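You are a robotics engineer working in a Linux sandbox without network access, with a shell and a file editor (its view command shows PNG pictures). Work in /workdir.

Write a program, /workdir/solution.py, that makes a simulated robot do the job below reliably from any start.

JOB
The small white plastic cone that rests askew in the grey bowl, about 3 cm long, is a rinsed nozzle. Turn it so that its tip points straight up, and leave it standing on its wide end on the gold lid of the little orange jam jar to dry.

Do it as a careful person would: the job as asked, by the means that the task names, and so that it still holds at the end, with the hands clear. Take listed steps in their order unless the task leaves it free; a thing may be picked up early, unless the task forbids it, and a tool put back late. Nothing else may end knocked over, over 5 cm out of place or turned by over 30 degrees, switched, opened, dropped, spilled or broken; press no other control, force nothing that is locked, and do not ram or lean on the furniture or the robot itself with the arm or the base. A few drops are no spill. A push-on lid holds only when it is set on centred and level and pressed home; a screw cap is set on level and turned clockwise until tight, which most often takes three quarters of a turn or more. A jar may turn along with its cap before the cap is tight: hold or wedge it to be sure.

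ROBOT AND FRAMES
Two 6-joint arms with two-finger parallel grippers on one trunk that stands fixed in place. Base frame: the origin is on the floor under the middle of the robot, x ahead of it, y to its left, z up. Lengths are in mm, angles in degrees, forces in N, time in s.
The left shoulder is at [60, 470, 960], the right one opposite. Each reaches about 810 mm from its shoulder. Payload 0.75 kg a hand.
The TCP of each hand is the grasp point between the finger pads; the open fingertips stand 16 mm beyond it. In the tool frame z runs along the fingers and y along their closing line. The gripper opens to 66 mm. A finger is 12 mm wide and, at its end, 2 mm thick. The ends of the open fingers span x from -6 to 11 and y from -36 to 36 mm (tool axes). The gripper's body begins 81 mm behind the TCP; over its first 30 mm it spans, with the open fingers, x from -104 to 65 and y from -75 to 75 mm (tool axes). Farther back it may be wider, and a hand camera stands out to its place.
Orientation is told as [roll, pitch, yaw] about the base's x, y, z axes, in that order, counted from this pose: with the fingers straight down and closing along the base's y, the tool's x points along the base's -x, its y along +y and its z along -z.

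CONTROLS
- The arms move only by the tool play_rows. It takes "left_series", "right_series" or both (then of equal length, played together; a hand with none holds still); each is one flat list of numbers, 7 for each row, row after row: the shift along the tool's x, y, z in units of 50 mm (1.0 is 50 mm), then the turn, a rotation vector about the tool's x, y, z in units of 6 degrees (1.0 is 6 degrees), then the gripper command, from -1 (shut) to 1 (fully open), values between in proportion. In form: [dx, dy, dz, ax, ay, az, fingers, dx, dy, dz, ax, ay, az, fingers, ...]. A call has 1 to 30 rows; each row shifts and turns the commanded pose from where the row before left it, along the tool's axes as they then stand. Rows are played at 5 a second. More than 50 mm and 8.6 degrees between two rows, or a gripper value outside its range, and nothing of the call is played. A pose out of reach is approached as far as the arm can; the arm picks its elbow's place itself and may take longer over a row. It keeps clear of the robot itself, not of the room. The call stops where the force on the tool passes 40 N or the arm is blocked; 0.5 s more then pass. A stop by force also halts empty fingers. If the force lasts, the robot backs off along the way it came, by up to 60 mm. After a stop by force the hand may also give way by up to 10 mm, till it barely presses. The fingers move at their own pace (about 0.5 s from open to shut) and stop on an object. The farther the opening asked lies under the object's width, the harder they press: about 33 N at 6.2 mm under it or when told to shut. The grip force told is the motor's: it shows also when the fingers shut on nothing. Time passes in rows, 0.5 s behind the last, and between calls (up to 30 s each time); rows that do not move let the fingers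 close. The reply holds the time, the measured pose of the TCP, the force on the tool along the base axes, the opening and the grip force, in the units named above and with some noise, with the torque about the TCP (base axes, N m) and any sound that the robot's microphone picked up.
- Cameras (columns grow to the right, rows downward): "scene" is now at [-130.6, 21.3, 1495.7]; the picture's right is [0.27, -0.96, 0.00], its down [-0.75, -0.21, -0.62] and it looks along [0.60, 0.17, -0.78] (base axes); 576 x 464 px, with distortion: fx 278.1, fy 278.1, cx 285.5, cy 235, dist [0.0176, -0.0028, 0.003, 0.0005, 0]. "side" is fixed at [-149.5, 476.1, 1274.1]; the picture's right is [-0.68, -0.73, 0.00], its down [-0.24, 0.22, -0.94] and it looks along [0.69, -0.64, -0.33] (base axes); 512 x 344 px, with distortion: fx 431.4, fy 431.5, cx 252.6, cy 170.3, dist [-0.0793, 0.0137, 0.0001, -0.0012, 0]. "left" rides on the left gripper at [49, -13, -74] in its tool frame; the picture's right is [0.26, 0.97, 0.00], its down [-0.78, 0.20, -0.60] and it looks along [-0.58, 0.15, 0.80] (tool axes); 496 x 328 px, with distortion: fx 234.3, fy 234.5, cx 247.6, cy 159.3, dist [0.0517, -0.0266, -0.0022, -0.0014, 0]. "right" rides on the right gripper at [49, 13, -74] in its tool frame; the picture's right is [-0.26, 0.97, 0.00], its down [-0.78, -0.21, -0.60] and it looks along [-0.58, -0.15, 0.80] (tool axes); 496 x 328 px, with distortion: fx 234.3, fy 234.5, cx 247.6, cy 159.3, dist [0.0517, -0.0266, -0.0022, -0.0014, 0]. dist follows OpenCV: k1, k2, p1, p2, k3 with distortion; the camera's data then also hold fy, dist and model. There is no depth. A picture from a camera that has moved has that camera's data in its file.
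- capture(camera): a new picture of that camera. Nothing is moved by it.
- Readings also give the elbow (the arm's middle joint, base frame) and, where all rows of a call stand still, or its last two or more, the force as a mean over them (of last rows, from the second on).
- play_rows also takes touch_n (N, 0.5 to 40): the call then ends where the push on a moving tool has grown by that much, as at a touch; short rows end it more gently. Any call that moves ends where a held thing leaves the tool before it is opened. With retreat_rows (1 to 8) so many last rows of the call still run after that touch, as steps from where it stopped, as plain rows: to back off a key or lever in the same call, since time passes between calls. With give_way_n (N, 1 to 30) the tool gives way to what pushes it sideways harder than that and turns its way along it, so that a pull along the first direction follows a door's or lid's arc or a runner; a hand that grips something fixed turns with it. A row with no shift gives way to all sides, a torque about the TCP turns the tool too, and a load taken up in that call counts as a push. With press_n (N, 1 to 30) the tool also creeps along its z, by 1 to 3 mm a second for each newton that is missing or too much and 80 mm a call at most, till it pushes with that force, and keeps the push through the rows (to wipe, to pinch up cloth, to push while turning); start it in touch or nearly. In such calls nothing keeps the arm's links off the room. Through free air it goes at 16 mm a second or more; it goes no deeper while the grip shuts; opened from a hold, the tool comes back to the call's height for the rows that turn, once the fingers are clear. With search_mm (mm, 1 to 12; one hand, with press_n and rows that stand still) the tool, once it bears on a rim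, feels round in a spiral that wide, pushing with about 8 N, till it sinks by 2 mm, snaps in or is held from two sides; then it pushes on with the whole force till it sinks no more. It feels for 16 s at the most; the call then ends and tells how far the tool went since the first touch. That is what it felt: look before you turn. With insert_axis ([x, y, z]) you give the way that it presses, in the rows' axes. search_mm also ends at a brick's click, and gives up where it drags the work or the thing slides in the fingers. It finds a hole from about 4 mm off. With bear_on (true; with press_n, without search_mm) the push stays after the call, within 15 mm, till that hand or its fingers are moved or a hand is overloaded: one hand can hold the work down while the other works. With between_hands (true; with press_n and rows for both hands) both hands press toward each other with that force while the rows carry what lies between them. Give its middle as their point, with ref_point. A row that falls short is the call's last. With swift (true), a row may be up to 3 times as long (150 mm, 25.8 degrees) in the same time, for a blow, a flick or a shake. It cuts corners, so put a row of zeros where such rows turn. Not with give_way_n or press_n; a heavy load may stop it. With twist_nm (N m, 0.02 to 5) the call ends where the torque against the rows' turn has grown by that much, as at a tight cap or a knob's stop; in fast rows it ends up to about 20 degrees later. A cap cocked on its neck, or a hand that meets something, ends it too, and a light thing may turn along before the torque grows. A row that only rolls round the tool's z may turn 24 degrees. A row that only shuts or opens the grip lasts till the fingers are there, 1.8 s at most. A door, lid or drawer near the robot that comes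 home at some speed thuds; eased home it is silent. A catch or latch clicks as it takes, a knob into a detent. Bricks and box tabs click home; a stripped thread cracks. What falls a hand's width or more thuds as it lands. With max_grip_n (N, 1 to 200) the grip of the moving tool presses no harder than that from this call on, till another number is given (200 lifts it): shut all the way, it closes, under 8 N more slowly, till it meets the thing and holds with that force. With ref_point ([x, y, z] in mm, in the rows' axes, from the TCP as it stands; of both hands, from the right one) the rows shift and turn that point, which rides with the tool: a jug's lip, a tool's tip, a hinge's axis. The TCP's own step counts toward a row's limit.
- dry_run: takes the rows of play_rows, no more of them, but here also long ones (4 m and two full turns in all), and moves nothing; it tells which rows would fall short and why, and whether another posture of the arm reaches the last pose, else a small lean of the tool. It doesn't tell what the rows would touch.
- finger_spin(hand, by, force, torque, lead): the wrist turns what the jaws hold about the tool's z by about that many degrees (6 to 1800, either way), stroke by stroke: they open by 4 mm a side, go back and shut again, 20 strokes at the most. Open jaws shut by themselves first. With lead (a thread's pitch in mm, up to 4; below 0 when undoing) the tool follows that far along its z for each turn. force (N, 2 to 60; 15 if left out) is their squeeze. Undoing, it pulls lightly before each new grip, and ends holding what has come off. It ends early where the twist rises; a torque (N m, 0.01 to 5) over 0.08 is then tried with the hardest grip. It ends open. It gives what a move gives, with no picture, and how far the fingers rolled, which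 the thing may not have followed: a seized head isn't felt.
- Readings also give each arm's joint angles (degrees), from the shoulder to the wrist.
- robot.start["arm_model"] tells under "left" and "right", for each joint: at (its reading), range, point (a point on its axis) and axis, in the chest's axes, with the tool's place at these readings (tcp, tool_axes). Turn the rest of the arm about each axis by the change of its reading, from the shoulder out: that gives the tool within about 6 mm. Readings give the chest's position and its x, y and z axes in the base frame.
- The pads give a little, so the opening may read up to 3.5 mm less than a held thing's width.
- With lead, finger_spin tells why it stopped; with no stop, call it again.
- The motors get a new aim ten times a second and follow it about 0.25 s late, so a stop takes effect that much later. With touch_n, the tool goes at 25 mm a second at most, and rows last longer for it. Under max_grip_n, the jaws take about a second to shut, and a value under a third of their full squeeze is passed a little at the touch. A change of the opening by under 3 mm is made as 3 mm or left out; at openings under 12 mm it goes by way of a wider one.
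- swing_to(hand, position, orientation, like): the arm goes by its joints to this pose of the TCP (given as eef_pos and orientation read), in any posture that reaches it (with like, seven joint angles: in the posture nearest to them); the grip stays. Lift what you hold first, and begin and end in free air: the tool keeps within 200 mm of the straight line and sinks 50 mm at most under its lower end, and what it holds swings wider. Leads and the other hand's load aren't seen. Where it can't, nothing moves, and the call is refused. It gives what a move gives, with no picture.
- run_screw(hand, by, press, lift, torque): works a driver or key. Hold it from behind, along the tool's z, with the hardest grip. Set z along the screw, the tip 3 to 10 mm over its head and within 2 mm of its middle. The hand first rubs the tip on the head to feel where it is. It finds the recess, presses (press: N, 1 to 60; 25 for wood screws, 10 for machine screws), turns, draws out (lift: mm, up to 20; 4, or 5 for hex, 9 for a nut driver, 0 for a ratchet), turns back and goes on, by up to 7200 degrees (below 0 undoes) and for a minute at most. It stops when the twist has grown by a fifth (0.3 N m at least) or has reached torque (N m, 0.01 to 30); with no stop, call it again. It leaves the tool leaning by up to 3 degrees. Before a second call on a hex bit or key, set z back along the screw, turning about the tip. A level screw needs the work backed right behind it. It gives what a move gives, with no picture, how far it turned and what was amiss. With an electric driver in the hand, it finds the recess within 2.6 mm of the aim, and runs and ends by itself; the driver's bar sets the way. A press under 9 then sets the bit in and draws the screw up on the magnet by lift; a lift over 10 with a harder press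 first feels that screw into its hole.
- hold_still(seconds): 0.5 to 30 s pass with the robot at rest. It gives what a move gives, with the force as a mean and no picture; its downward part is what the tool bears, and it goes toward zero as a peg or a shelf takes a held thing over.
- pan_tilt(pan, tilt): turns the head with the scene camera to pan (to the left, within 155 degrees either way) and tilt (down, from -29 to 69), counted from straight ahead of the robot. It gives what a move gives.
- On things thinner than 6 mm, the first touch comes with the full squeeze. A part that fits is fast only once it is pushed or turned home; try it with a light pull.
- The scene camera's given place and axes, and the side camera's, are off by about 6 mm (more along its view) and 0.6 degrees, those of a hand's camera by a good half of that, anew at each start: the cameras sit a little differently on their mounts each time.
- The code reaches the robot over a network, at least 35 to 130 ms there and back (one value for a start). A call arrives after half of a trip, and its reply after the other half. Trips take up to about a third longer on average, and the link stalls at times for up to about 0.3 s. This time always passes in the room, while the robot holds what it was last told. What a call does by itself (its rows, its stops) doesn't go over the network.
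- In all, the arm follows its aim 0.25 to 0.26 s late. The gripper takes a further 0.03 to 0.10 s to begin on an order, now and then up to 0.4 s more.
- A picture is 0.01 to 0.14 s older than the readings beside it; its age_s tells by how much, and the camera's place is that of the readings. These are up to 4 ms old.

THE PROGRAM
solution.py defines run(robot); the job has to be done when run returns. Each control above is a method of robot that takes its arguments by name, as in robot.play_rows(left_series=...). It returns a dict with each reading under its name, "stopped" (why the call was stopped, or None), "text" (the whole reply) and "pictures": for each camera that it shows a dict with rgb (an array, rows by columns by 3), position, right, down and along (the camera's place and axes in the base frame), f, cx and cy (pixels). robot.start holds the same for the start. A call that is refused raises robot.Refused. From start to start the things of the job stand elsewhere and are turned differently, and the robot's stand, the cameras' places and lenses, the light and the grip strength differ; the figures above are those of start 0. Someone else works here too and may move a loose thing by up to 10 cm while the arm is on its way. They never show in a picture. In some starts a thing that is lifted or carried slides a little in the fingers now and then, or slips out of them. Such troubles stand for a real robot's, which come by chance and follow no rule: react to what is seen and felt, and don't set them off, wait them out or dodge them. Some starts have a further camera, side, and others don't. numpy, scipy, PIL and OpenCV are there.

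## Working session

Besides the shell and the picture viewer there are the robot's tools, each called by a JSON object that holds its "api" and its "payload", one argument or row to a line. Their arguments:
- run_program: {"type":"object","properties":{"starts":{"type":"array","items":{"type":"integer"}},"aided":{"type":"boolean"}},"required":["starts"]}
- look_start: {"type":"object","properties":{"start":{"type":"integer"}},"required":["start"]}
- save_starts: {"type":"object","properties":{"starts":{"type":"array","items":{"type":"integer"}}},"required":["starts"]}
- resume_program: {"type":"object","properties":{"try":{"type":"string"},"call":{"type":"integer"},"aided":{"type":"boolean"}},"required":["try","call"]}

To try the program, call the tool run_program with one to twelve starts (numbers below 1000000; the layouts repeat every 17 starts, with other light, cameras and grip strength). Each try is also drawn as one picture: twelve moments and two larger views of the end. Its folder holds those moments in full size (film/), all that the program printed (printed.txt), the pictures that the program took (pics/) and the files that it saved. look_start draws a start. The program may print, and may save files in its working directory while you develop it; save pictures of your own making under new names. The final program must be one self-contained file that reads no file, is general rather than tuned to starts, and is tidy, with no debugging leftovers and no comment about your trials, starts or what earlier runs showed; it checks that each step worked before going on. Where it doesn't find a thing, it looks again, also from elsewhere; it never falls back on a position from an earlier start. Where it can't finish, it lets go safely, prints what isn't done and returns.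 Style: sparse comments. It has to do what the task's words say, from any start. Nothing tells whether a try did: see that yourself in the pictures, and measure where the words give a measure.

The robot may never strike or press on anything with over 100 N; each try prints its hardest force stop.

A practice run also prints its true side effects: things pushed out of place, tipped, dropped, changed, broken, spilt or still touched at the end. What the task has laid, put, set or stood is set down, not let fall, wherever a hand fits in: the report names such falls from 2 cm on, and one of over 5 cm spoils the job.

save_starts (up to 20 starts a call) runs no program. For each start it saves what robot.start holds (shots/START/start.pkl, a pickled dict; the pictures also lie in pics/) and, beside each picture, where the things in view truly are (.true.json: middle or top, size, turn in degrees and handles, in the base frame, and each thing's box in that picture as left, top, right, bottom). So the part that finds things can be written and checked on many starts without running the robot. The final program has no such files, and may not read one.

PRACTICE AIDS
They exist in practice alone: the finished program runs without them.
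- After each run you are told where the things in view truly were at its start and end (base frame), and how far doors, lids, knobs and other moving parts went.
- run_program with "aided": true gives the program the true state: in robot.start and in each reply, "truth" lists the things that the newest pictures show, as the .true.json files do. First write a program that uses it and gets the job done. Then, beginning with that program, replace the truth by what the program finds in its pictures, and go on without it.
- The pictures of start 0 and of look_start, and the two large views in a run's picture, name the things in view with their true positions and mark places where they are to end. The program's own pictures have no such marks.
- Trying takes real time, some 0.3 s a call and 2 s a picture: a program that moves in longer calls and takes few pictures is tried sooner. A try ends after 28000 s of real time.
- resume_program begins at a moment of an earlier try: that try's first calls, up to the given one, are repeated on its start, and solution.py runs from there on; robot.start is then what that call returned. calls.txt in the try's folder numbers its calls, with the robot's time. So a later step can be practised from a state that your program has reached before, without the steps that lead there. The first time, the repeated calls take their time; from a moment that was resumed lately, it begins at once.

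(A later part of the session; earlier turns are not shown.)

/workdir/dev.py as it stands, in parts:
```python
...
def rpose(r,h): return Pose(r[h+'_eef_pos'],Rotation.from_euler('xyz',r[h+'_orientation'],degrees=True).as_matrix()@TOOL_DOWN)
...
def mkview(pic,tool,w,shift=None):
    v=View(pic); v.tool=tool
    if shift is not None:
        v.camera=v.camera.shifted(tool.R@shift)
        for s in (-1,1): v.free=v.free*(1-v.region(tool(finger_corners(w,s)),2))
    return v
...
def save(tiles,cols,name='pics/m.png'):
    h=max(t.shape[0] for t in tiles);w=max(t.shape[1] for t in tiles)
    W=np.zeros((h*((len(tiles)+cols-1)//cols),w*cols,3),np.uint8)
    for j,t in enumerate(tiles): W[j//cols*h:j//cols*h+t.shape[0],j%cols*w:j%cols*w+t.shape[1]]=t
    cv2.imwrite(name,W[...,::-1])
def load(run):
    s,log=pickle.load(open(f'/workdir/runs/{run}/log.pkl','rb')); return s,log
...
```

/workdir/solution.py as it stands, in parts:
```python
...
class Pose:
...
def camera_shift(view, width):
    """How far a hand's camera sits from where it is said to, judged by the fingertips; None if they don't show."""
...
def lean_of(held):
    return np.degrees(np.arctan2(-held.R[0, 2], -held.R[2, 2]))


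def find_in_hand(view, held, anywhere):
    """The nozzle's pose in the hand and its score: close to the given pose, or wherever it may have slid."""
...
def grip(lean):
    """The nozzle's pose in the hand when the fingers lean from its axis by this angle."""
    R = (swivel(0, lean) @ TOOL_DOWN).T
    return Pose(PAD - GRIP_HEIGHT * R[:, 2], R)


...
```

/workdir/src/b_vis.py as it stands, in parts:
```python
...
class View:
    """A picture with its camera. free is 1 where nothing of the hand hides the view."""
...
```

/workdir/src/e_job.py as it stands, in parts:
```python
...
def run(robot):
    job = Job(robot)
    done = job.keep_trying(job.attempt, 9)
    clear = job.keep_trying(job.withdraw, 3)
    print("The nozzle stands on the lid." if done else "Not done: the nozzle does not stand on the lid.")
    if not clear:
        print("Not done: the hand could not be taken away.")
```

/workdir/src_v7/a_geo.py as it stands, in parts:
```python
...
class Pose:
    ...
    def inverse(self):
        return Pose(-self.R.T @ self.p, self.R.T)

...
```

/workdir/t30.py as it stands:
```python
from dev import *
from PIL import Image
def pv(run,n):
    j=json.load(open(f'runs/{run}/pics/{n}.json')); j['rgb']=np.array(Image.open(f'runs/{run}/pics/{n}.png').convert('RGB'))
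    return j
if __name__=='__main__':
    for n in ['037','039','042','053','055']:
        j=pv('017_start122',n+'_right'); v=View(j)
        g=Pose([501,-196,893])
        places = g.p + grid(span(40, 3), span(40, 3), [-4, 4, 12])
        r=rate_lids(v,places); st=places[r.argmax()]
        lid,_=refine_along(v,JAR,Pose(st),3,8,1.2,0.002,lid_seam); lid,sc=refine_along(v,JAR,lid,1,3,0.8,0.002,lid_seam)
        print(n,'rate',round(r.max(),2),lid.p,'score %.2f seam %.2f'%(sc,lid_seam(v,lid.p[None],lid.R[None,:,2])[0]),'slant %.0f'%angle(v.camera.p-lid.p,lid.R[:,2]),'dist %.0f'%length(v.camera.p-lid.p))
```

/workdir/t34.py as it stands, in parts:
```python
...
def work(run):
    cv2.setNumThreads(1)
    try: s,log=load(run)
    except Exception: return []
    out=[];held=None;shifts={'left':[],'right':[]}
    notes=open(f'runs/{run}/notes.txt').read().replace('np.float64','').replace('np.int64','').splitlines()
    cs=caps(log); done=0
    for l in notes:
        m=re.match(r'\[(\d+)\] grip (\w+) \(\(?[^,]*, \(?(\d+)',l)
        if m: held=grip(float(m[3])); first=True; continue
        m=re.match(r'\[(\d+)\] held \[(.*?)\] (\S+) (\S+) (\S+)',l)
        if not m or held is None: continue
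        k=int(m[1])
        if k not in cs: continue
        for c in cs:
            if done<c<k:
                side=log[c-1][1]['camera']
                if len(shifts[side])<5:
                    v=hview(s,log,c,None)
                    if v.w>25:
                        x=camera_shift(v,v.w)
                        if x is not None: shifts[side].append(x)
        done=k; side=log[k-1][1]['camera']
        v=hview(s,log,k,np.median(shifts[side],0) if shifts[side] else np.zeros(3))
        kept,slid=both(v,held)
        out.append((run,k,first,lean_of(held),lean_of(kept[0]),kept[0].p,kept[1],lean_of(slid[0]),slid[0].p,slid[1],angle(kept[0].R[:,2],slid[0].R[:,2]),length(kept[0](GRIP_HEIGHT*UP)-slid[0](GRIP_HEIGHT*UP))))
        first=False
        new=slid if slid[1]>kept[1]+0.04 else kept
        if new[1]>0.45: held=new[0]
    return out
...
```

{"api": "run_program", "payload": {
  "starts": [140,141,142,143,144,145,146,147,148,149,150,151]
}}

```text
start 140: the program ran to its end; ended at 137 s after 73 calls; force stops 0; side effects: none; picture: runs/026_start140/film.png
truly, at the start (base frame, mm): sealant nozzle middle [366.0, -12.0, 873.0], turned 179.0 degrees; apricot jam jar middle [261.0, -155.0, 872.0], turned -10.0 degrees; bowl middle [360.0, 13.0, 880.0], turned -180.0 degrees; back ring key middle [366.0, -313.0, 856.0], slid to -0.0 (shut 0.0, open 2.0); hob power key middle [366.0, -258.0, 856.0], slid to -0.0 (shut 0.0, open 2.0); front ring key middle [366.0, -368.0, 856.0], slid to -0.0 (shut 0.0, open 2.0); hob minus key middle [366.0, -423.0, 856.0], slid to -0.0 (shut 0.0, open 2.0); hob plus key middle [366.0, -478.0, 856.0], slid to -0.0 (shut 0.0, open 2.0); cutlery drawer middle [438.0, -327.0, 712.0], slid to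 0.0 (shut 0.0, open 350.0); dish rack middle [703.0, 38.0, 988.0], turned -90.0 degrees
truly, at the end (base frame, mm): sealant nozzle middle [265.0, -156.0, 907.0], turned -176.0 degrees; apricot jam jar middle [261.0, -155.0, 872.0], turned -11.0 degrees; hob minus key middle [366.0, -423.0, 856.0], slid to -0.0 (shut 0.0, open 2.0); hob plus key middle [366.0, -478.0, 856.0], slid to -0.0 (shut 0.0, open 2.0); front ring key middle [366.0, -368.0, 856.0], slid to -0.0 (shut 0.0, open 2.0); back ring key middle [366.0, -313.0, 856.0], slid to -0.0 (shut 0.0, open 2.0); hob power key middle [366.0, -258.0, 856.0], slid to -0.0 (shut 0.0, open 2.0); cutlery drawer middle [438.0, -327.0, 712.0], slid to 0.0 (shut 0.0, open 350.0); tap spout middle [714.0, 523.0, 902.0], turned to 0.0 degrees (shut -28.0, open 28.0)
truly, parts that move: back ring key slides from 0 (shut) to 2 (open) mm: -0 at the start, -0 to -0 on the way, -0 at the end; hob power key slides from 0 (shut) to 2 (open) mm: -0 at the start, -0 to -0 on the way, -0 at the end; front ring key slides from 0 (shut) to 2 (open) mm: -0 at the start, -0 to -0 on the way, -0 at the end; hob minus key slides from 0 (shut) to 2 (open) mm: -0 at the start, -0 to -0 on the way, -0 at the end; hob plus key slides from 0 (shut) to 2 (open) mm: -0 at the start, -0 to -0 on the way, -0 at the end; cutlery drawer slides from 0 (shut) to 350 (open) mm: 0 at the start, 0 to 0 on the way, 0 at the end; tap spout turns from -28 (shut) to 28 (open) degrees: 0 at the start, 0 to 0 on the way, 0 at the end; right sink cupboard door turns from 0 (shut) to 100 (open) degrees: 0 at the start, 0 to 0 on the way, 0 at the end
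Setback: the nozzle has moved.
The nozzle stands on the lid.

start 141: the program ran to its end; ended at 89 s after 48 calls; force stops 0; side effects: none; picture: runs/026_start141/film.png
truly, at the start (base frame, mm): sealant nozzle middle [466.0, -84.0, 873.0], turned 179.0 degrees; apricot jam jar middle [355.0, -118.0, 872.0], turned -83.0 degrees; bowl middle [460.0, -59.0, 880.0], turned 180.0 degrees; hob power key middle [466.0, -258.0, 856.0], slid to -0.0 (shut 0.0, open 2.0); back ring key middle [466.0, -313.0, 856.0], slid to -0.0 (shut 0.0, open 2.0); front ring key middle [466.0, -368.0, 856.0], slid to -0.0 (shut 0.0, open 2.0); hob minus key middle [466.0, -423.0, 856.0], slid to -0.0 (shut 0.0, open 2.0)
truly, at the end (base frame, mm): sealant nozzle middle [356.0, -116.0, 907.0], turned 101.0 degrees; apricot jam jar middle [355.0, -118.0, 872.0], turned -83.0 degrees; hob plus key middle [466.0, -478.0, 856.0], slid to -0.0 (shut 0.0, open 2.0); hob minus key middle [466.0, -423.0, 856.0], slid to -0.0 (shut 0.0, open 2.0); front ring key middle [466.0, -368.0, 856.0], slid to -0.0 (shut 0.0, open 2.0); back ring key middle [466.0, -313.0, 856.0], slid to -0.0 (shut 0.0, open 2.0); hob power key middle [466.0, -258.0, 856.0], slid to -0.0 (shut 0.0, open 2.0)
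truly, parts that move: hob power key slides from 0 (shut) to 2 (open) mm: -0 at the start, -0 to -0 on the way, -0 at the end; back ring key slides from 0 (shut) to 2 (open) mm: -0 at the start, -0 to -0 on the way, -0 at the end; front ring key slides from 0 (shut) to 2 (open) mm: -0 at the start, -0 to -0 on the way, -0 at the end; hob minus key slides from 0 (shut) to 2 (open) mm: -0 at the start, -0 to -0 on the way, -0 at the end; cutlery drawer slides from 0 (shut) to 350 (open) mm: 0 at the start, 0 to 0 on the way, 0 at the end; hob plus key slides from 0 (shut) to 2 (open) mm: -0 at the start, -0 to -0 on the way, -0 at the end
The nozzle stands on the lid.

start 142: the program ran to its end; ended at 102 s after 49 calls; force stops 0; side effects: none; picture: runs/026_start142/film.png
truly, at the start (base frame, mm): sealant nozzle middle [426.0, 65.0, 873.0], turned 179.0 degrees; apricot jam jar middle [392.0, -34.0, 872.0], turned -13.0 degrees; bowl middle [420.0, 90.0, 880.0], turned -180.0 degrees; hob power key middle [466.0, -308.0, 856.0], slid to -0.0 (shut 0.0, open 2.0); back ring key middle [466.0, -363.0, 856.0], slid to -0.0 (shut 0.0, open 2.0); front ring key middle [466.0, -418.0, 856.0], slid to -0.0 (shut 0.0, open 2.0)
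truly, at the end (base frame, mm): sealant nozzle middle [391.0, -35.0, 907.0], turned 55.0 degrees; apricot jam jar middle [392.0, -34.0, 872.0], turned -13.0 degrees; hob minus key middle [466.0, -473.0, 856.0], slid to -0.0 (shut 0.0, open 2.0); front ring key middle [466.0, -418.0, 856.0], slid to -0.0 (shut 0.0, open 2.0); hob plus key middle [466.0, -528.0, 856.0], slid to -0.0 (shut 0.0, open 2.0); back ring key middle [466.0, -363.0, 856.0], slid to -0.0 (shut 0.0, open 2.0); hob power key middle [466.0, -308.0, 856.0], slid to -0.0 (shut 0.0, open 2.0); bowl middle [420.0, 90.0, 880.0], turned -180.0 degrees
truly, parts that move: hob power key slides from 0 (shut) to 2 (open) mm: -0 at the start, -0 to -0 on the way, -0 at the end; back ring key slides from 0 (shut) to 2 (open) mm: -0 at the start, -0 to -0 on the way, -0 at the end; front ring key slides from 0 (shut) to 2 (open) mm: -0 at the start, -0 to -0 on the way, -0 at the end; hob minus key slides from 0 (shut) to 2 (open) mm: -0 at the start, -0 to -0 on the way, -0 at the end; hob plus key slides from 0 (shut) to 2 (open) mm: -0 at the start, -0 to -0 on the way, -0 at the end; right sink cupboard door turns from 0 (shut) to 100 (open) degrees: 0 at the start, 0 to 0 on the way, 0 at the end; cutlery drawer slides from 0 (shut) to 350 (open) mm: 0 at the start, 0 to 0 on the way, 0 at the end
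The nozzle stands on the lid.

start 143: the program ran to its end; ended at 111 s after 55 calls; force stops 0; side effects: none; picture: runs/026_start143/film.png
truly, at the start (base frame, mm): sealant nozzle middle [416.0, 38.0, 873.0], turned 179.0 degrees; apricot jam jar middle [349.0, -80.0, 872.0], turned 45.0 degrees; bowl middle [410.0, 63.0, 880.0], turned 180.0 degrees; hob power key middle [416.0, -258.0, 856.0], slid to -0.0 (shut 0.0, open 2.0); back ring key middle [416.0, -313.0, 856.0], slid to -0.0 (shut 0.0, open 2.0); front ring key middle [416.0, -368.0, 856.0], slid to -0.0 (shut 0.0, open 2.0); hob minus key middle [416.0, -423.0, 856.0], slid to -0.0 (shut 0.0, open 2.0)
truly, at the end (base frame, mm): sealant nozzle middle [348.0, -82.0, 907.0], turned 62.0 degrees; apricot jam jar middle [349.0, -80.0, 872.0], turned 45.0 degrees; hob plus key middle [416.0, -478.0, 856.0], slid to -0.0 (shut 0.0, open 2.0); hob minus key middle [416.0, -423.0, 856.0], slid to -0.0 (shut 0.0, open 2.0); front ring key middle [416.0, -368.0, 856.0], slid to -0.0 (shut 0.0, open 2.0); back ring key middle [416.0, -313.0, 856.0], slid to -0.0 (shut 0.0, open 2.0); hob power key middle [416.0, -258.0, 856.0], slid to -0.0 (shut 0.0, open 2.0)
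truly, parts that move: hob power key slides from 0 (shut) to 2 (open) mm: -0 at the start, -0 to -0 on the way, -0 at the end; back ring key slides from 0 (shut) to 2 (open) mm: -0 at the start, -0 to -0 on the way, -0 at the end; front ring key slides from 0 (shut) to 2 (open) mm: -0 at the start, -0 to -0 on the way, -0 at the end; hob minus key slides from 0 (shut) to 2 (open) mm: -0 at the start, -0 to -0 on the way, -0 at the end; hob plus key slides from 0 (shut) to 2 (open) mm: -0 at the start, -0 to -0 on the way, -0 at the end; cutlery drawer slides from 0 (shut) to 350 (open) mm: 0 at the start, 0 to 0 on the way, 0 at the end; right sink cupboard door turns from 0 (shut) to 100 (open) degrees: 0 at the start, 0 to 0 on the way, 0 at the end
The nozzle stands on the lid.

start 144: the program ran to its end; ended at 102 s after 51 calls; force stops 0; side effects: none; picture: runs/026_start144/film.png
truly, at the start (base frame, mm): sealant nozzle middle [466.0, 165.0, 873.0], turned 179.0 degrees; apricot jam jar middle [483.0, 51.0, 872.0], turned 147.0 degrees; bowl middle [460.0, 190.0, 880.0], turned 180.0 degrees; hob power key middle [466.0, -358.0, 856.0], slid to -0.0 (shut 0.0, open 2.0); tap spout middle [815.0, 423.0, 902.0], turned to 0.0 degrees (shut -28.0, open 28.0); back ring key middle [466.0, -413.0, 856.0], slid to -0.0 (shut 0.0, open 2.0)
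truly, at the end (base frame, mm): sealant nozzle middle [481.0, 51.0, 907.0], turned 51.0 degrees; apricot jam jar middle [483.0, 51.0, 872.0], turned 147.0 degrees; front ring key middle [466.0, -468.0, 856.0], slid to -0.0 (shut 0.0, open 2.0); back ring key middle [466.0, -413.0, 856.0], slid to -0.0 (shut 0.0, open 2.0); hob minus key middle [466.0, -523.0, 856.0], slid to -0.0 (shut 0.0, open 2.0); hob power key middle [466.0, -358.0, 856.0], slid to -0.0 (shut 0.0, open 2.0); hob plus key middle [466.0, -578.0, 856.0], slid to -0.0 (shut 0.0, open 2.0); bowl middle [460.0, 190.0, 880.0], turned 180.0 degrees
truly, parts that move: hob power key slides from 0 (shut) to 2 (open) mm: -0 at the start, -0 to -0 on the way, -0 at the end; tap spout turns from -28 (shut) to 28 (open) degrees: 0 at the start, 0 to 0 on the way, 0 at the end; back ring key slides from 0 (shut) to 2 (open) mm: -0 at the start, -0 to -0 on the way, -0 at the end; front ring key slides from 0 (shut) to 2 (open) mm: -0 at the start, -0 to -0 on the way, -0 at the end; hob minus key slides from 0 (shut) to 2 (open) mm: -0 at the start, -0 to -0 on the way, -0 at the end; hob plus key slides from 0 (shut) to 2 (open) mm: -0 at the start, -0 to -0 on the way, -0 at the end
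The nozzle stands on the lid.

start 145: the program ran to its end; ended at 101 s after 51 calls; force stops 0; side effects: none; picture: runs/026_start145/film.png
truly, at the start (base frame, mm): sealant nozzle middle [416.0, 183.0, 873.0], turned 179.0 degrees; apricot jam jar middle [456.0, 77.0, 872.0], turned 106.0 degrees; bowl middle [410.0, 208.0, 880.0], turned 180.0 degrees; hob power key middle [416.0, -308.0, 856.0], slid to -0.0 (shut 0.0, open 2.0); tap spout middle [765.0, 473.0, 902.0], turned to 0.0 degrees (shut -28.0, open 28.0); back ring key middle [416.0, -363.0, 856.0], slid to -0.0 (shut 0.0, open 2.0); kitchen tap middle [806.0, 513.0, 943.0], turned to -0.0 degrees (shut 0.0, open 28.0)
truly, at the end (base frame, mm): sealant nozzle middle [459.0, 76.0, 907.0], turned 61.0 degrees; apricot jam jar middle [456.0, 77.0, 872.0], turned 106.0 degrees; hob minus key middle [416.0, -473.0, 856.0], slid to -0.0 (shut 0.0, open 2.0); front ring key middle [416.0, -418.0, 856.0], slid to -0.0 (shut 0.0, open 2.0); hob plus key middle [416.0, -528.0, 856.0], slid to -0.0 (shut 0.0, open 2.0); back ring key middle [416.0, -363.0, 856.0], slid to -0.0 (shut 0.0, open 2.0); hob power key middle [416.0, -308.0, 856.0], slid to -0.0 (shut 0.0, open 2.0); bowl middle [410.0, 208.0, 880.0], turned -180.0 degrees; cutlery drawer middle [488.0, -377.0, 712.0], slid to 0.0 (shut 0.0, open 350.0)
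truly, parts that move: hob power key slides from 0 (shut) to 2 (open) mm: -0 at the start, -0 to -0 on the way, -0 at the end; tap spout turns from -28 (shut) to 28 (open) degrees: 0 at the start, 0 to 0 on the way, 0 at the end; back ring key slides from 0 (shut) to 2 (open) mm: -0 at the start, -0 to -0 on the way, -0 at the end; kitchen tap turns from 0 (shut) to 28 (open) degrees: -0 at the start, -0 to -0 on the way, -0 at the end; front ring key slides from 0 (shut) to 2 (open) mm: -0 at the start, -0 to -0 on the way, -0 at the end; cutlery drawer slides from 0 (shut) to 350 (open) mm: 0 at the start, 0 to 0 on the way, 0 at the end; hob minus key slides from 0 (shut) to 2 (open) mm: -0 at the start, -0 to -0 on the way, -0 at the end; hob plus key slides from 0 (shut) to 2 (open) mm: -0 at the start, -0 to -0 on the way, -0 at the end
The nozzle stands on the lid.

start 146: the program ran to its end; ended at 129 s after 64 calls; force stops 0; side effects: none; picture: runs/026_start146/film.png
truly, at the start (base frame, mm): sealant nozzle middle [366.0, 231.0, 873.0], turned 179.0 degrees; apricot jam jar middle [262.0, -20.0, 872.0], turned -173.0 degrees; bowl middle [360.0, 256.0, 880.0], turned -180.0 degrees; hob power key middle [366.0, -308.0, 856.0], slid to -0.0 (shut 0.0, open 2.0); tap spout middle [714.0, 473.0, 902.0], turned to 0.0 degrees (shut -28.0, open 28.0); kitchen tap middle [756.0, 514.0, 943.0], turned to -0.0 degrees (shut 0.0, open 28.0); back ring key middle [366.0, -363.0, 856.0], slid to -0.0 (shut 0.0, open 2.0); dish rack middle [703.0, -12.0, 988.0], turned -90.0 degrees; front ring key middle [366.0, -418.0, 856.0], slid to -0.0 (shut 0.0, open 2.0)
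truly, at the end (base frame, mm): sealant nozzle middle [262.0, -19.0, 907.0], turned -96.0 degrees; apricot jam jar middle [262.0, -20.0, 872.0], turned -173.0 degrees; hob minus key middle [366.0, -473.0, 856.0], slid to -0.0 (shut 0.0, open 2.0); front ring key middle [366.0, -418.0, 856.0], slid to -0.0 (shut 0.0, open 2.0); hob plus key middle [366.0, -528.0, 856.0], slid to -0.0 (shut 0.0, open 2.0); back ring key middle [366.0, -363.0, 856.0], slid to -0.0 (shut 0.0, open 2.0); hob power key middle [366.0, -308.0, 856.0], slid to -0.0 (shut 0.0, open 2.0); bowl middle [360.0, 256.0, 880.0], turned -180.0 degrees; cutlery drawer middle [438.0, -377.0, 712.0], slid to 0.0 (shut 0.0, open 350.0); tap spout middle [714.0, 473.0, 902.0], turned to 0.0 degrees (shut -28.0, open 28.0)
truly, parts that move: hob power key slides from 0 (shut) to 2 (open) mm: -0 at the start, -0 to -0 on the way, -0 at the end; tap spout turns from -28 (shut) to 28 (open) degrees: 0 at the start, 0 to 0 on the way, 0 at the end; kitchen tap turns from 0 (shut) to 28 (open) degrees: -0 at the start, -0 to -0 on the way, -0 at the end; back ring key slides from 0 (shut) to 2 (open) mm: -0 at the start, -0 to -0 on the way, -0 at the end; front ring key slides from 0 (shut) to 2 (open) mm: -0 at the start, -0 to -0 on the way, -0 at the end; hob minus key slides from 0 (shut) to 2 (open) mm: -0 at the start, -0 to -0 on the way, -0 at the end; cutlery drawer slides from 0 (shut) to 350 (open) mm: 0 at the start, 0 to 0 on the way, 0 at the end; hob plus key slides from 0 (shut) to 2 (open) mm: -0 at the start, -0 to -0 on the way, -0 at the end
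Setback: the nozzle has moved.
The nozzle stands on the lid.

start 147: the program ran to its end; ended at 95 s after 51 calls; force stops 0; side effects: none; picture: runs/026_start147/film.png
truly, at the start (base frame, mm): sealant nozzle middle [416.0, 265.0, 873.0], turned 179.0 degrees; apricot jam jar middle [453.0, 137.0, 872.0], turned 146.0 degrees; hob plus key middle [416.0, -478.0, 856.0], slid to -0.0 (shut 0.0, open 2.0); hob minus key middle [416.0, -423.0, 856.0], slid to -0.0 (shut 0.0, open 2.0); front ring key middle [416.0, -368.0, 856.0], slid to -0.0 (shut 0.0, open 2.0); back ring key middle [416.0, -313.0, 856.0], slid to -0.0 (shut 0.0, open 2.0); hob power key middle [416.0, -258.0, 856.0], slid to -0.0 (shut 0.0, open 2.0); bowl middle [410.0, 290.0, 880.0], turned -180.0 degrees; cutlery drawer middle [488.0, -327.0, 712.0], slid to 0.0 (shut 0.0, open 350.0); microwave door middle [546.0, -845.0, 983.0], turned to 0.0 degrees (shut 0.0, open 100.0)
truly, at the end (base frame, mm): sealant nozzle middle [454.0, 140.0, 907.0], turned 59.0 degrees; apricot jam jar middle [453.0, 137.0, 872.0], turned 146.0 degrees; hob minus key middle [416.0, -423.0, 856.0], slid to -0.0 (shut 0.0, open 2.0); hob plus key middle [416.0, -478.0, 856.0], slid to -0.0 (shut 0.0, open 2.0); front ring key middle [416.0, -368.0, 856.0], slid to -0.0 (shut 0.0, open 2.0); bowl middle [410.0, 290.0, 880.0], turned -180.0 degrees; back ring key middle [416.0, -313.0, 856.0], slid to -0.0 (shut 0.0, open 2.0); hob power key middle [416.0, -258.0, 856.0], slid to -0.0 (shut 0.0, open 2.0)
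truly, parts that move: hob plus key slides from 0 (shut) to 2 (open) mm: -0 at the start, -0 to -0 on the way, -0 at the end; hob minus key slides from 0 (shut) to 2 (open) mm: -0 at the start, -0 to -0 on the way, -0 at the end; front ring key slides from 0 (shut) to 2 (open) mm: -0 at the start, -0 to -0 on the way, -0 at the end; back ring key slides from 0 (shut) to 2 (open) mm: -0 at the start, -0 to -0 on the way, -0 at the end; hob power key slides from 0 (shut) to 2 (open) mm: -0 at the start, -0 to -0 on the way, -0 at the end; cutlery drawer slides from 0 (shut) to 350 (open) mm: 0 at the start, 0 to 0 on the way, 0 at the end; microwave door turns from 0 (shut) to 100 (open) degrees: 0 at the start, 0 to 0 on the way, 0 at the end; tap spout turns from -28 (shut) to 28 (open) degrees: 0 at the start, 0 to 0 on the way, 0 at the end
The nozzle stands on the lid.

start 148: the program ran to its end; ended at 130 s after 69 calls; force stops 0; side effects: none; picture: runs/026_start148/film.png
truly, at the start (base frame, mm): sealant nozzle middle [466.0, -88.0, 873.0], turned 179.0 degrees; apricot jam jar middle [368.0, -200.0, 872.0], turned 151.0 degrees; bowl middle [460.0, -63.0, 880.0], turned -180.0 degrees; hob power key middle [466.0, -308.0, 856.0], slid to -0.0 (shut 0.0, open 2.0); back ring key middle [466.0, -363.0, 856.0], slid to -0.0 (shut 0.0, open 2.0); front ring key middle [466.0, -418.0, 856.0], slid to -0.0 (shut 0.0, open 2.0)
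truly, at the end (base frame, mm): sealant nozzle middle [368.0, -200.0, 907.0], turned 179.0 degrees; apricot jam jar middle [368.0, -200.0, 872.0], turned 151.0 degrees; hob minus key middle [466.0, -473.0, 856.0], slid to -0.0 (shut 0.0, open 2.0); front ring key middle [466.0, -418.0, 856.0], slid to -0.0 (shut 0.0, open 2.0); hob plus key middle [466.0, -528.0, 856.0], slid to -0.0 (shut 0.0, open 2.0); back ring key middle [466.0, -363.0, 856.0], slid to -0.0 (shut 0.0, open 2.0); hob power key middle [466.0, -308.0, 856.0], slid to -0.0 (shut 0.0, open 2.0)
truly, parts that move: hob power key slides from 0 (shut) to 2 (open) mm: -0 at the start, -0 to -0 on the way, -0 at the end; back ring key slides from 0 (shut) to 2 (open) mm: -0 at the start, -0 to -0 on the way, -0 at the end; front ring key slides from 0 (shut) to 2 (open) mm: -0 at the start, -0 to -0 on the way, -0 at the end; cutlery drawer slides from 0 (shut) to 350 (open) mm: 0 at the start, 0 to 0 on the way, 0 at the end; right sink cupboard door turns from 0 (shut) to 100 (open) degrees: 0 at the start, 0 to 0 on the way, 0 at the end; hob minus key slides from 0 (shut) to 2 (open) mm: -0 at the start, -0 to -0 on the way, -0 at the end; hob plus key slides from 0 (shut) to 2 (open) mm: -0 at the start, -0 to -0 on the way, -0 at the end
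Setback: the nozzle has moved.
The nozzle stands on the lid.

start 149: the program ran to its end; ended at 1281 s after 679 calls; force stops 0; side effects: nozzle spare tipped; nozzle spare on the floor; nozzle spare was dropped, not set down; picture: runs/026_start149/film.png
truly, at the start (base frame, mm): sealant nozzle middle [416.0, -2.0, 873.0], turned 179.0 degrees; apricot jam jar middle [384.0, -159.0, 872.0], turned 159.0 degrees; hob power key middle [416.0, -258.0, 856.0], slid to -0.0 (shut 0.0, open 2.0); bowl middle [410.0, 23.0, 880.0], turned 180.0 degrees; back ring key middle [416.0, -313.0, 856.0], slid to -0.0 (shut 0.0, open 2.0); front ring key middle [416.0, -368.0, 856.0], slid to -0.0 (shut 0.0, open 2.0); hob minus key middle [416.0, -423.0, 856.0], slid to -0.0 (shut 0.0, open 2.0); hob plus key middle [416.0, -478.0, 856.0], slid to -0.0 (shut 0.0, open 2.0); cutlery drawer middle [488.0, -327.0, 712.0], slid to 0.0 (shut 0.0, open 350.0)
truly, at the end (base frame, mm): sealant nozzle middle [-677.0, -941.0, 7.0], turned 126.0 degrees; apricot jam jar middle [384.0, -159.0, 872.0], turned 159.0 degrees; hob plus key middle [416.0, -478.0, 856.0], slid to -0.0 (shut 0.0, open 2.0); hob minus key middle [416.0, -423.0, 856.0], slid to -0.0 (shut 0.0, open 2.0); front ring key middle [416.0, -368.0, 856.0], slid to -0.0 (shut 0.0, open 2.0); back ring key middle [416.0, -313.0, 856.0], slid to -0.0 (shut 0.0, open 2.0); hob power key middle [416.0, -258.0, 856.0], slid to -0.0 (shut 0.0, open 2.0)
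truly, parts that move: hob power key slides from 0 (shut) to 2 (open) mm: -0 at the start, -0 to -0 on the way, -0 at the end; back ring key slides from 0 (shut) to 2 (open) mm: -0 at the start, -0 to -0 on the way, -0 at the end; front ring key slides from 0 (shut) to 2 (open) mm: -0 at the start, -0 to -0 on the way, -0 at the end; hob minus key slides from 0 (shut) to 2 (open) mm: -0 at the start, -0 to -0 on the way, -0 at the end; hob plus key slides from 0 (shut) to 2 (open) mm: -0 at the start, -0 to -0 on the way, -0 at the end; cutlery drawer slides from 0 (shut) to 350 (open) mm: 0 at the start, 0 to 0 on the way, 0 at the end; right sink cupboard door turns from 0 (shut) to 100 (open) degrees: 0 at the start, 0 to 0 on the way, 0 at the end
Setback: the right arm was stopped: stopped in row 21 (right hand): the held thing left the tool; the commanded pose is now the measured one.
Setback: the nozzle does not show.
Setback: the nozzle does not show.
Setback: the nozzle does not show.
Setback: the nozzle does not show.
Setback: the nozzle has moved.
Setback: the nozzle has moved.
Setback: the nozzle does not show.
Setback: the nozzle does not show.
Not done: the nozzle does not stand on the lid.

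start 150: the program ran to its end; ended at 90 s after 52 calls; force stops 0; side effects: none; picture: runs/026_start150/film.png
truly, at the start (base frame, mm): sealant nozzle middle [366.0, -118.0, 873.0], turned 179.0 degrees; apricot jam jar middle [290.0, -210.0, 872.0], turned -153.0 degrees; front ring key middle [366.0, -418.0, 856.0], slid to -0.0 (shut 0.0, open 2.0); back ring key middle [366.0, -363.0, 856.0], slid to -0.0 (shut 0.0, open 2.0); hob minus key middle [366.0, -473.0, 856.0], slid to -0.0 (shut 0.0, open 2.0); hob power key middle [366.0, -308.0, 856.0], slid to -0.0 (shut 0.0, open 2.0); hob plus key middle [366.0, -528.0, 856.0], slid to -0.0 (shut 0.0, open 2.0); tap spout middle [715.0, 473.0, 902.0], turned to 0.0 degrees (shut -28.0, open 28.0); kitchen tap middle [756.0, 513.0, 943.0], turned to -0.0 degrees (shut 0.0, open 28.0); bowl middle [360.0, -93.0, 880.0], turned 180.0 degrees; cutlery drawer middle [438.0, -377.0, 712.0], slid to 0.0 (shut 0.0, open 350.0)
truly, at the end (base frame, mm): sealant nozzle middle [293.0, -207.0, 907.0], turned 57.0 degrees; apricot jam jar middle [290.0, -209.0, 872.0], turned -152.0 degrees; front ring key middle [366.0, -418.0, 856.0], slid to -0.0 (shut 0.0, open 2.0); hob minus key middle [366.0, -473.0, 856.0], slid to -0.0 (shut 0.0, open 2.0); back ring key middle [366.0, -363.0, 856.0], slid to -0.0 (shut 0.0, open 2.0); hob plus key middle [366.0, -528.0, 856.0], slid to -0.0 (shut 0.0, open 2.0); hob power key middle [366.0, -308.0, 856.0], slid to -0.0 (shut 0.0, open 2.0); cutlery drawer middle [438.0, -377.0, 712.0], slid to 0.0 (shut 0.0, open 350.0); bowl middle [360.0, -93.0, 880.0], turned 180.0 degrees; tap spout middle [715.0, 473.0, 902.0], turned to 0.0 degrees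 (shut -28.0, open 28.0)
truly, parts that move: front ring key slides from 0 (shut) to 2 (open) mm: -0 at the start, -0 to -0 on the way, -0 at the end; back ring key slides from 0 (shut) to 2 (open) mm: -0 at the start, -0 to -0 on the way, -0 at the end; hob minus key slides from 0 (shut) to 2 (open) mm: -0 at the start, -0 to -0 on the way, -0 at the end; hob power key slides from 0 (shut) to 2 (open) mm: -0 at the start, -0 to -0 on the way, -0 at the end; hob plus key slides from 0 (shut) to 2 (open) mm: -0 at the start, -0 to -0 on the way, -0 at the end; tap spout turns from -28 (shut) to 28 (open) degrees: 0 at the start, 0 to 0 on the way, 0 at the end; kitchen tap turns from 0 (shut) to 28 (open) degrees: -0 at the start, -0 to -0 on the way, -0 at the end; cutlery drawer slides from 0 (shut) to 350 (open) mm: 0 at the start, 0 to 0 on the way, 0 at the end
The nozzle stands on the lid.

start 151: the program ran to its end; ended at 102 s after 50 calls; force stops 0; side effects: none; picture: runs/026_start151/film.png
truly, at the start (base frame, mm): sealant nozzle middle [366.0, 192.0, 873.0], turned 179.0 degrees; apricot jam jar middle [346.0, 56.0, 872.0], turned 144.0 degrees; bowl middle [360.0, 217.0, 880.0], turned 180.0 degrees; hob power key middle [366.0, -308.0, 856.0], slid to -0.0 (shut 0.0, open 2.0); back ring key middle [366.0, -363.0, 856.0], slid to -0.0 (shut 0.0, open 2.0); front ring key middle [366.0, -418.0, 856.0], slid to -0.0 (shut 0.0, open 2.0); dish rack middle [703.0, -12.0, 988.0], turned -90.0 degrees
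truly, at the end (base frame, mm): sealant nozzle middle [346.0, 55.0, 907.0], turned 61.0 degrees; apricot jam jar middle [346.0, 56.0, 872.0], turned 144.0 degrees; hob minus key middle [366.0, -473.0, 856.0], slid to -0.0 (shut 0.0, open 2.0); front ring key middle [366.0, -418.0, 856.0], slid to -0.0 (shut 0.0, open 2.0); hob plus key middle [366.0, -528.0, 856.0], slid to -0.0 (shut 0.0, open 2.0); back ring key middle [366.0, -363.0, 856.0], slid to -0.0 (shut 0.0, open 2.0); hob power key middle [366.0, -308.0, 856.0], slid to -0.0 (shut 0.0, open 2.0); bowl middle [360.0, 217.0, 880.0], turned 180.0 degrees; cutlery drawer middle [438.0, -377.0, 712.0], slid to 0.0 (shut 0.0, open 350.0); tap spout middle [715.0, 473.0, 902.0], turned to 0.0 degrees (shut -28.0, open 28.0)
truly, parts that move: hob power key slides from 0 (shut) to 2 (open) mm: -0 at the start, -0 to -0 on the way, -0 at the end; back ring key slides from 0 (shut) to 2 (open) mm: -0 at the start, -0 to -0 on the way, -0 at the end; front ring key slides from 0 (shut) to 2 (open) mm: -0 at the start, -0 to -0 on the way, -0 at the end; tap spout turns from -28 (shut) to 28 (open) degrees: 0 at the start, 0 to 0 on the way, 0 at the end; hob minus key slides from 0 (shut) to 2 (open) mm: -0 at the start, -0 to -0 on the way, -0 at the end; hob plus key slides from 0 (shut) to 2 (open) mm: -0 at the start, -0 to -0 on the way, -0 at the end; cutlery drawer slides from 0 (shut) to 350 (open) mm: 0 at the start, 0 to 0 on the way, 0 at the end
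The nozzle stands on the lid.
```

```bash
cd /workdir; head -42 runs/026_start149/calls.txt | tr '\n' ';'; echo; cat > t38.py <<'E'
from t30 import *
import glob,os
run='026_start149'
fs=sorted(glob.glob(f'runs/{run}/pics/*_right.png'),key=lambda f:int(os.path.basename(f).split('_')[0]))[:9]
s=pickle.load(open('shots/0/start.pkl','rb'))
mount=rpose(s,'right').inverse()@View(s['pictures']['right']).camera
for f in fs:
    n=os.path.basename(f)[:-4]; v=View(pv(run,n)); t=v.camera@mount.inverse(); y=t.R[:,1]; z=t.R[:,2]
    head=np.degrees(np.arctan2(-y[0],y[1])); lean=np.degrees(np.arctan2(z@[np.cos(np.radians(head)),np.sin(np.radians(head)),0],-z[2]))
    print(n,t.p,round(head),round(lean))
ims=[Image.open(f).convert('RGB') for f in fs[3:9]]
w,h=ims[0].size; S=Image.new('RGB',(w*3,h*2))
for i,im in enumerate(ims): S.paste(im,((i%3)*w,(i//3)*h))
S.save('/tmp/m149.png')
E
python t38.py
```

```text
1 5.6 s play_rows;2 9.7 s play_rows;3 9.8 s capture;4 17.4 s play_rows;5 18.6 s play_rows;6 18.8 s capture;7 20.7 s play_rows;8 25.4 s play_rows;9 26.9 s play_rows;10 27.0 s capture;11 29.0 s play_rows;12 31.9 s play_rows;13 33.3 s play_rows;14 33.5 s capture;15 36.5 s play_rows;16 38.7 s play_rows;17 38.9 s capture;18 40.5 s play_rows;19 40.7 s capture;20 43.3 s play_rows;21 43.5 s capture;22 45.6 s play_rows;23 47.0 s play_rows;24 48.5 s play_rows;25 49.8 s play_rows;26 51.1 s play_rows;27 53.8 s play_rows;28 56.6 s play_rows;29 56.8 s capture;30 62.7 s play_rows;31 67.2 s play_rows;32 67.3 s capture;33 70.1 s play_rows;34 76.7 s play_rows;35 78.0 s play_rows;36 78.2 s capture;37 79.8 s play_rows;38 84.5 s play_rows;39 85.7 s play_rows;40 85.9 s capture;41 87.5 s play_rows;42 90.3 s play_rows;
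000_right [ 306.6 -177.5 1060.1] 0 0
008_right [363.5   7.7 960.8] 17 12
013_right [391.2 -33.3 961.7] 91 8
018_right [374.2 -15.6 965.5] 54 10
022_right [398.1 -21.5 936. ] 64 1
024_right [399.  -23.5 935.9] 64 1
026_right [417.2  -8.6 903.6] 64 2
037_right [396.4 -36.6 957.2] 63 1
046_right [371.3   1.8 967.9] 17 12
```

View /tmp/m149.png

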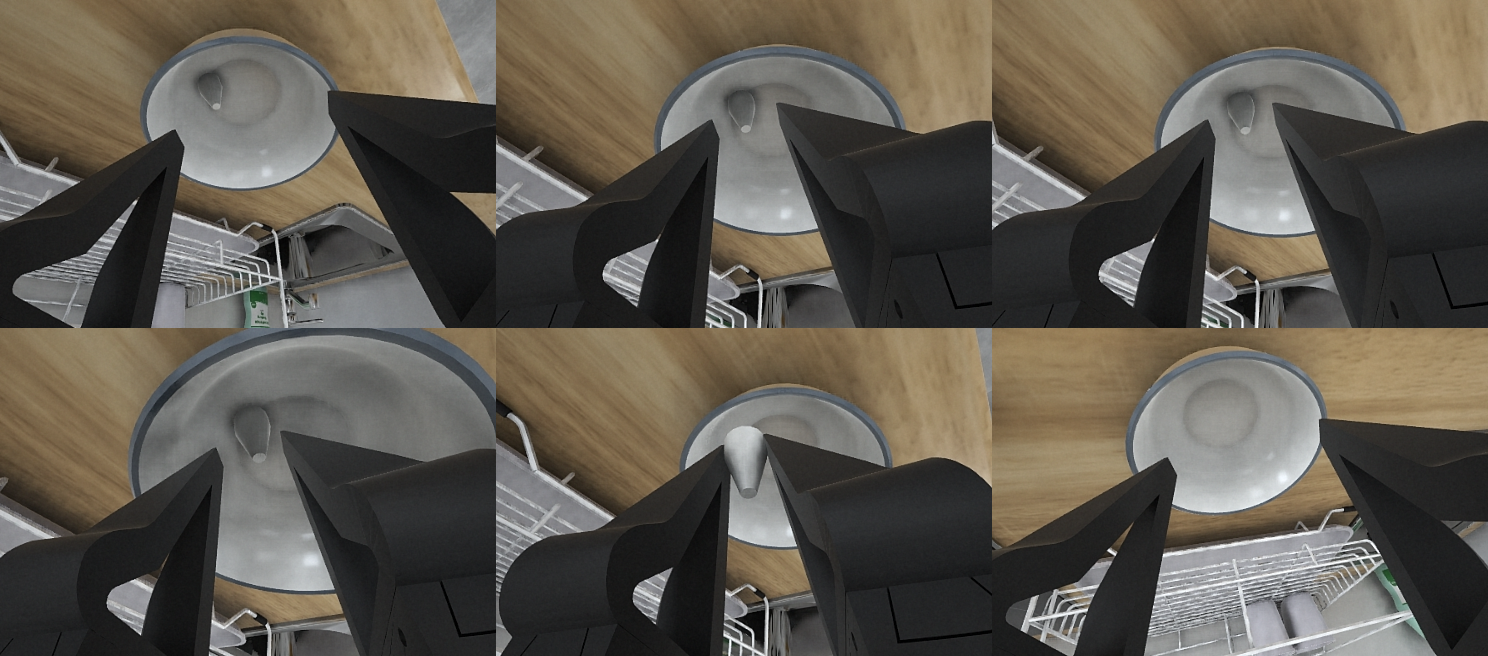

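```bash
cd /workdir && cat >> t38.py <<'E'
def hv(n,w,shift=None):
    j=pv(run,n+'_right'); v=View(j); return mkview(j,v.camera@mount.inverse(),w,shift)
sh=np.median([x for x in [camera_shift(hv(n,w),w) for n,w in (('008',66),('013',66),('018',66),('022',28),('024',28))] if x is not None],0)
for l in (13,23):
    h,sc=find_in_hand(hv('037',16,sh),grip(l),True); print('held',h.p,round(lean_of(h)),round(sc,2), 'tip height on nozzle',h.inverse()([[-2,0,16],[8,0,16]]))
E
python t38.py | tail -4; python - <<'E'
import pickle,numpy as np
from dev import *
o=[x for x in pickle.load(open('held.pkl','rb')) if x[2] and x[4]<45]
H=[]
for x in o:
    h=Pose(x[5],grip(x[4]).R); H.append(h.inverse()([[-2,0,16],[8,0,16]])[:,2].min())
print('lowest fingertip corner above wide end, first look',len(H),np.percentile(H,[0,10,50,90,100]))
E
grep -h "held" runs/008_start20/notes.txt | head -8 | cut -c1-100; sed -i 's/keep_trying(job.attempt, 9)/keep_trying(job.attempt, 9)/' src/e_job.py; ./build.sh; sed -i 's/keep_trying(job.attempt, 9)/keep_trying(job.attempt, 2)/' solution.py
```

```text
held [ 4.9 -0.2 18.7] 14 0.75 tip height on nozzle [[ 6.   0.2  4.3]
 [-3.7  0.2  1.9]]
held [ 4.8 -0.2 19.1] 15 0.75 tip height on nozzle [[ 5.8  0.3  4.7]
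 [-3.9  0.2  2.2]]
lowest fingertip corner above wide end, first look 25 [0.2 0.7 1.7 3.6 4.6]
[46] held [ 4.2   0.08 19.56] 18.66 -1.10 0.64 16.80
[48] held [ 4.24  0.05 19.12] 18.26 -0.64 0.62 16.80
[51] held [ 4.27  0.19 19.25] 19.13 -0.87 0.66 16.80
[54] held [ 4.09  0.12 19.55] 18.52 -0.59 0.62 16.80
[57] held [ 4.15  0.19 19.5 ] 18.75 -0.88 0.63 16.80
[60] held [ 4.22  0.2  19.35] 19.20 -0.91 0.66 16.80
[63] held [ 4.13  0.17 19.24] 18.30 -0.75 0.61 16.80
[66] held [ 4.2   0.21 19.04] 17.93 -0.74 0.66 16.80
```

{"api": "run_program", "payload": {
  "starts": [149],
  "aided": true
}}

```text
start 149: the program ran to its end; ended at 99 s after 59 calls; force stops 0; side effects: none; picture: runs/027_start149/film.png
truly, at the start (base frame, mm): sealant nozzle middle [416.0, -2.0, 873.0], turned 179.0 degrees; apricot jam jar middle [384.0, -159.0, 872.0], turned 159.0 degrees; hob power key middle [416.0, -258.0, 856.0], slid to -0.0 (shut 0.0, open 2.0); bowl middle [410.0, 23.0, 880.0], turned 180.0 degrees; back ring key middle [416.0, -313.0, 856.0], slid to -0.0 (shut 0.0, open 2.0); front ring key middle [416.0, -368.0, 856.0], slid to -0.0 (shut 0.0, open 2.0); hob minus key middle [416.0, -423.0, 856.0], slid to -0.0 (shut 0.0, open 2.0); hob plus key middle [416.0, -478.0, 856.0], slid to -0.0 (shut 0.0, open 2.0); cutlery drawer middle [488.0, -327.0, 712.0], slid to 0.0 (shut 0.0, open 350.0)
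truly, at the end (base frame, mm): sealant nozzle middle [382.0, -158.0, 907.0], turned 107.0 degrees; apricot jam jar middle [384.0, -159.0, 872.0], turned 159.0 degrees; hob plus key middle [416.0, -478.0, 856.0], slid to -0.0 (shut 0.0, open 2.0); hob minus key middle [416.0, -423.0, 856.0], slid to -0.0 (shut 0.0, open 2.0); front ring key middle [416.0, -368.0, 856.0], slid to -0.0 (shut 0.0, open 2.0); back ring key middle [416.0, -313.0, 856.0], slid to -0.0 (shut 0.0, open 2.0); hob power key middle [416.0, -258.0, 856.0], slid to -0.0 (shut 0.0, open 2.0)
truly, parts that move: hob power key slides from 0 (shut) to 2 (open) mm: -0 at the start, -0 to -0 on the way, -0 at the end; back ring key slides from 0 (shut) to 2 (open) mm: -0 at the start, -0 to -0 on the way, -0 at the end; front ring key slides from 0 (shut) to 2 (open) mm: -0 at the start, -0 to -0 on the way, -0 at the end; hob minus key slides from 0 (shut) to 2 (open) mm: -0 at the start, -0 to -0 on the way, -0 at the end; hob plus key slides from 0 (shut) to 2 (open) mm: -0 at the start, -0 to -0 on the way, -0 at the end; cutlery drawer slides from 0 (shut) to 350 (open) mm: 0 at the start, 0 to 0 on the way, 0 at the end; right sink cupboard door turns from 0 (shut) to 100 (open) degrees: 0 at the start, 0 to 0 on the way, 0 at the end
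The nozzle stands on the lid.
```

```bash
cd /workdir && cp solution_final_v3.py solution.py; d=$(ls -d runs/*_start149 | tail -1); echo $d; grep -v "scene\|rim" $d/notes.txt | sed 's/np.float64//g' | cut -c1-260 | head -30
```

```text
runs/027_start149
[14] in bowl [  4.81 -29.53 -48.42] [-3.07 14.92 55.23] 0.71 [0.74 0.69 0.7 ]
[14] grip right ((3.1449271472868157), np.int64(18)) [29.73 -2.77  3.46]
[18] far [ 0.34 -0.24  0.02] 0.72
[20] far [-0.7  -0.08 -0.17] 0.70
[22] near [0.75 1.31 0.61] 0.61
[27] at grasp [ 0.01 -0.62 -1.44] [([416, -3, 873], 15), ([384, -159, 872], 0), ([410, 22, 880], 0)]
[28] width 17.10 [([415, -3, 873], 14), ([384, -159, 872], 0), ([410, 22, 880], 0)]
[30] held [ 3.97 -0.29 18.76] 17.39 1.45 0.66 17.10
[30] stance 8.08 (12, (17.388635943442058))
[32] held [ 4.   -0.33 18.78] 17.37 1.34 0.72 17.10
[32] see lid [-6.5  -5.51 -1.41] [1.  0.2] [0.67, 0.14, 0.67, 0.14]
[32] stance 8.09 (12, (17.373816356527062))
[34] held [ 4.07 -0.37 18.69] 17.49 1.59 0.72 17.10
[34] see lid [ 2.33  0.58 -0.33] [ 0.89 -0.67] [0.65, 0.16, 0.65, 0.16]
[36] held [ 4.11 -0.34 18.62] 17.35 1.38 0.77 17.10
[36] see lid [0.81 1.74 1.57] [0.76 0.28] [0.67, 0.18]
[38] lower 2.50 [-0.59 -0.86  1.14] [([380, -160, 910], 2), ([384, -159, 872], 0), ([410, 22, 880], 0)]
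[39] lower 0.00 [0.71 0.94 0.44] [([382, -158, 909], 3), ([384, -159, 872], 0), ([410, 22, 880], 0)]
[40] lower -2.50 [ 1.41  1.64 -1.06] [([382, -157, 907], 2), ([384, -159, 872], 0), ([410, 22, 880], 0)]
[42] held [ 4.15 -0.18 18.21] 17.92 0.56 0.73 17.10
[42] see lid [ 0.77 -0.14  0.24] [ 0.5  -0.03] [0.62, 0.19]
[42] base over lid [ 0.36  2.04 -0.91] [([382, -158, 907], 1), ([384, -159, 872], 0), ([410, 22, 880], 0)]
[43] open 28.00 [([382, -158, 907], 0), ([384, -159, 872], 0), ([410, 22, 880], 0)]
[50] see lid [-1.21 -1.72 -5.86] [ 1.44 -0.43] [0.64, 0.14, 0.64, 0.14]
[50] loose [12.   12.   -0.21] 0.30 [-0.15  2.41 -0.61] [ 2.8  -0.17 57.23] 0.74 0.74
[50] done? [-0.13  2.4  -0.64] 1.38
```

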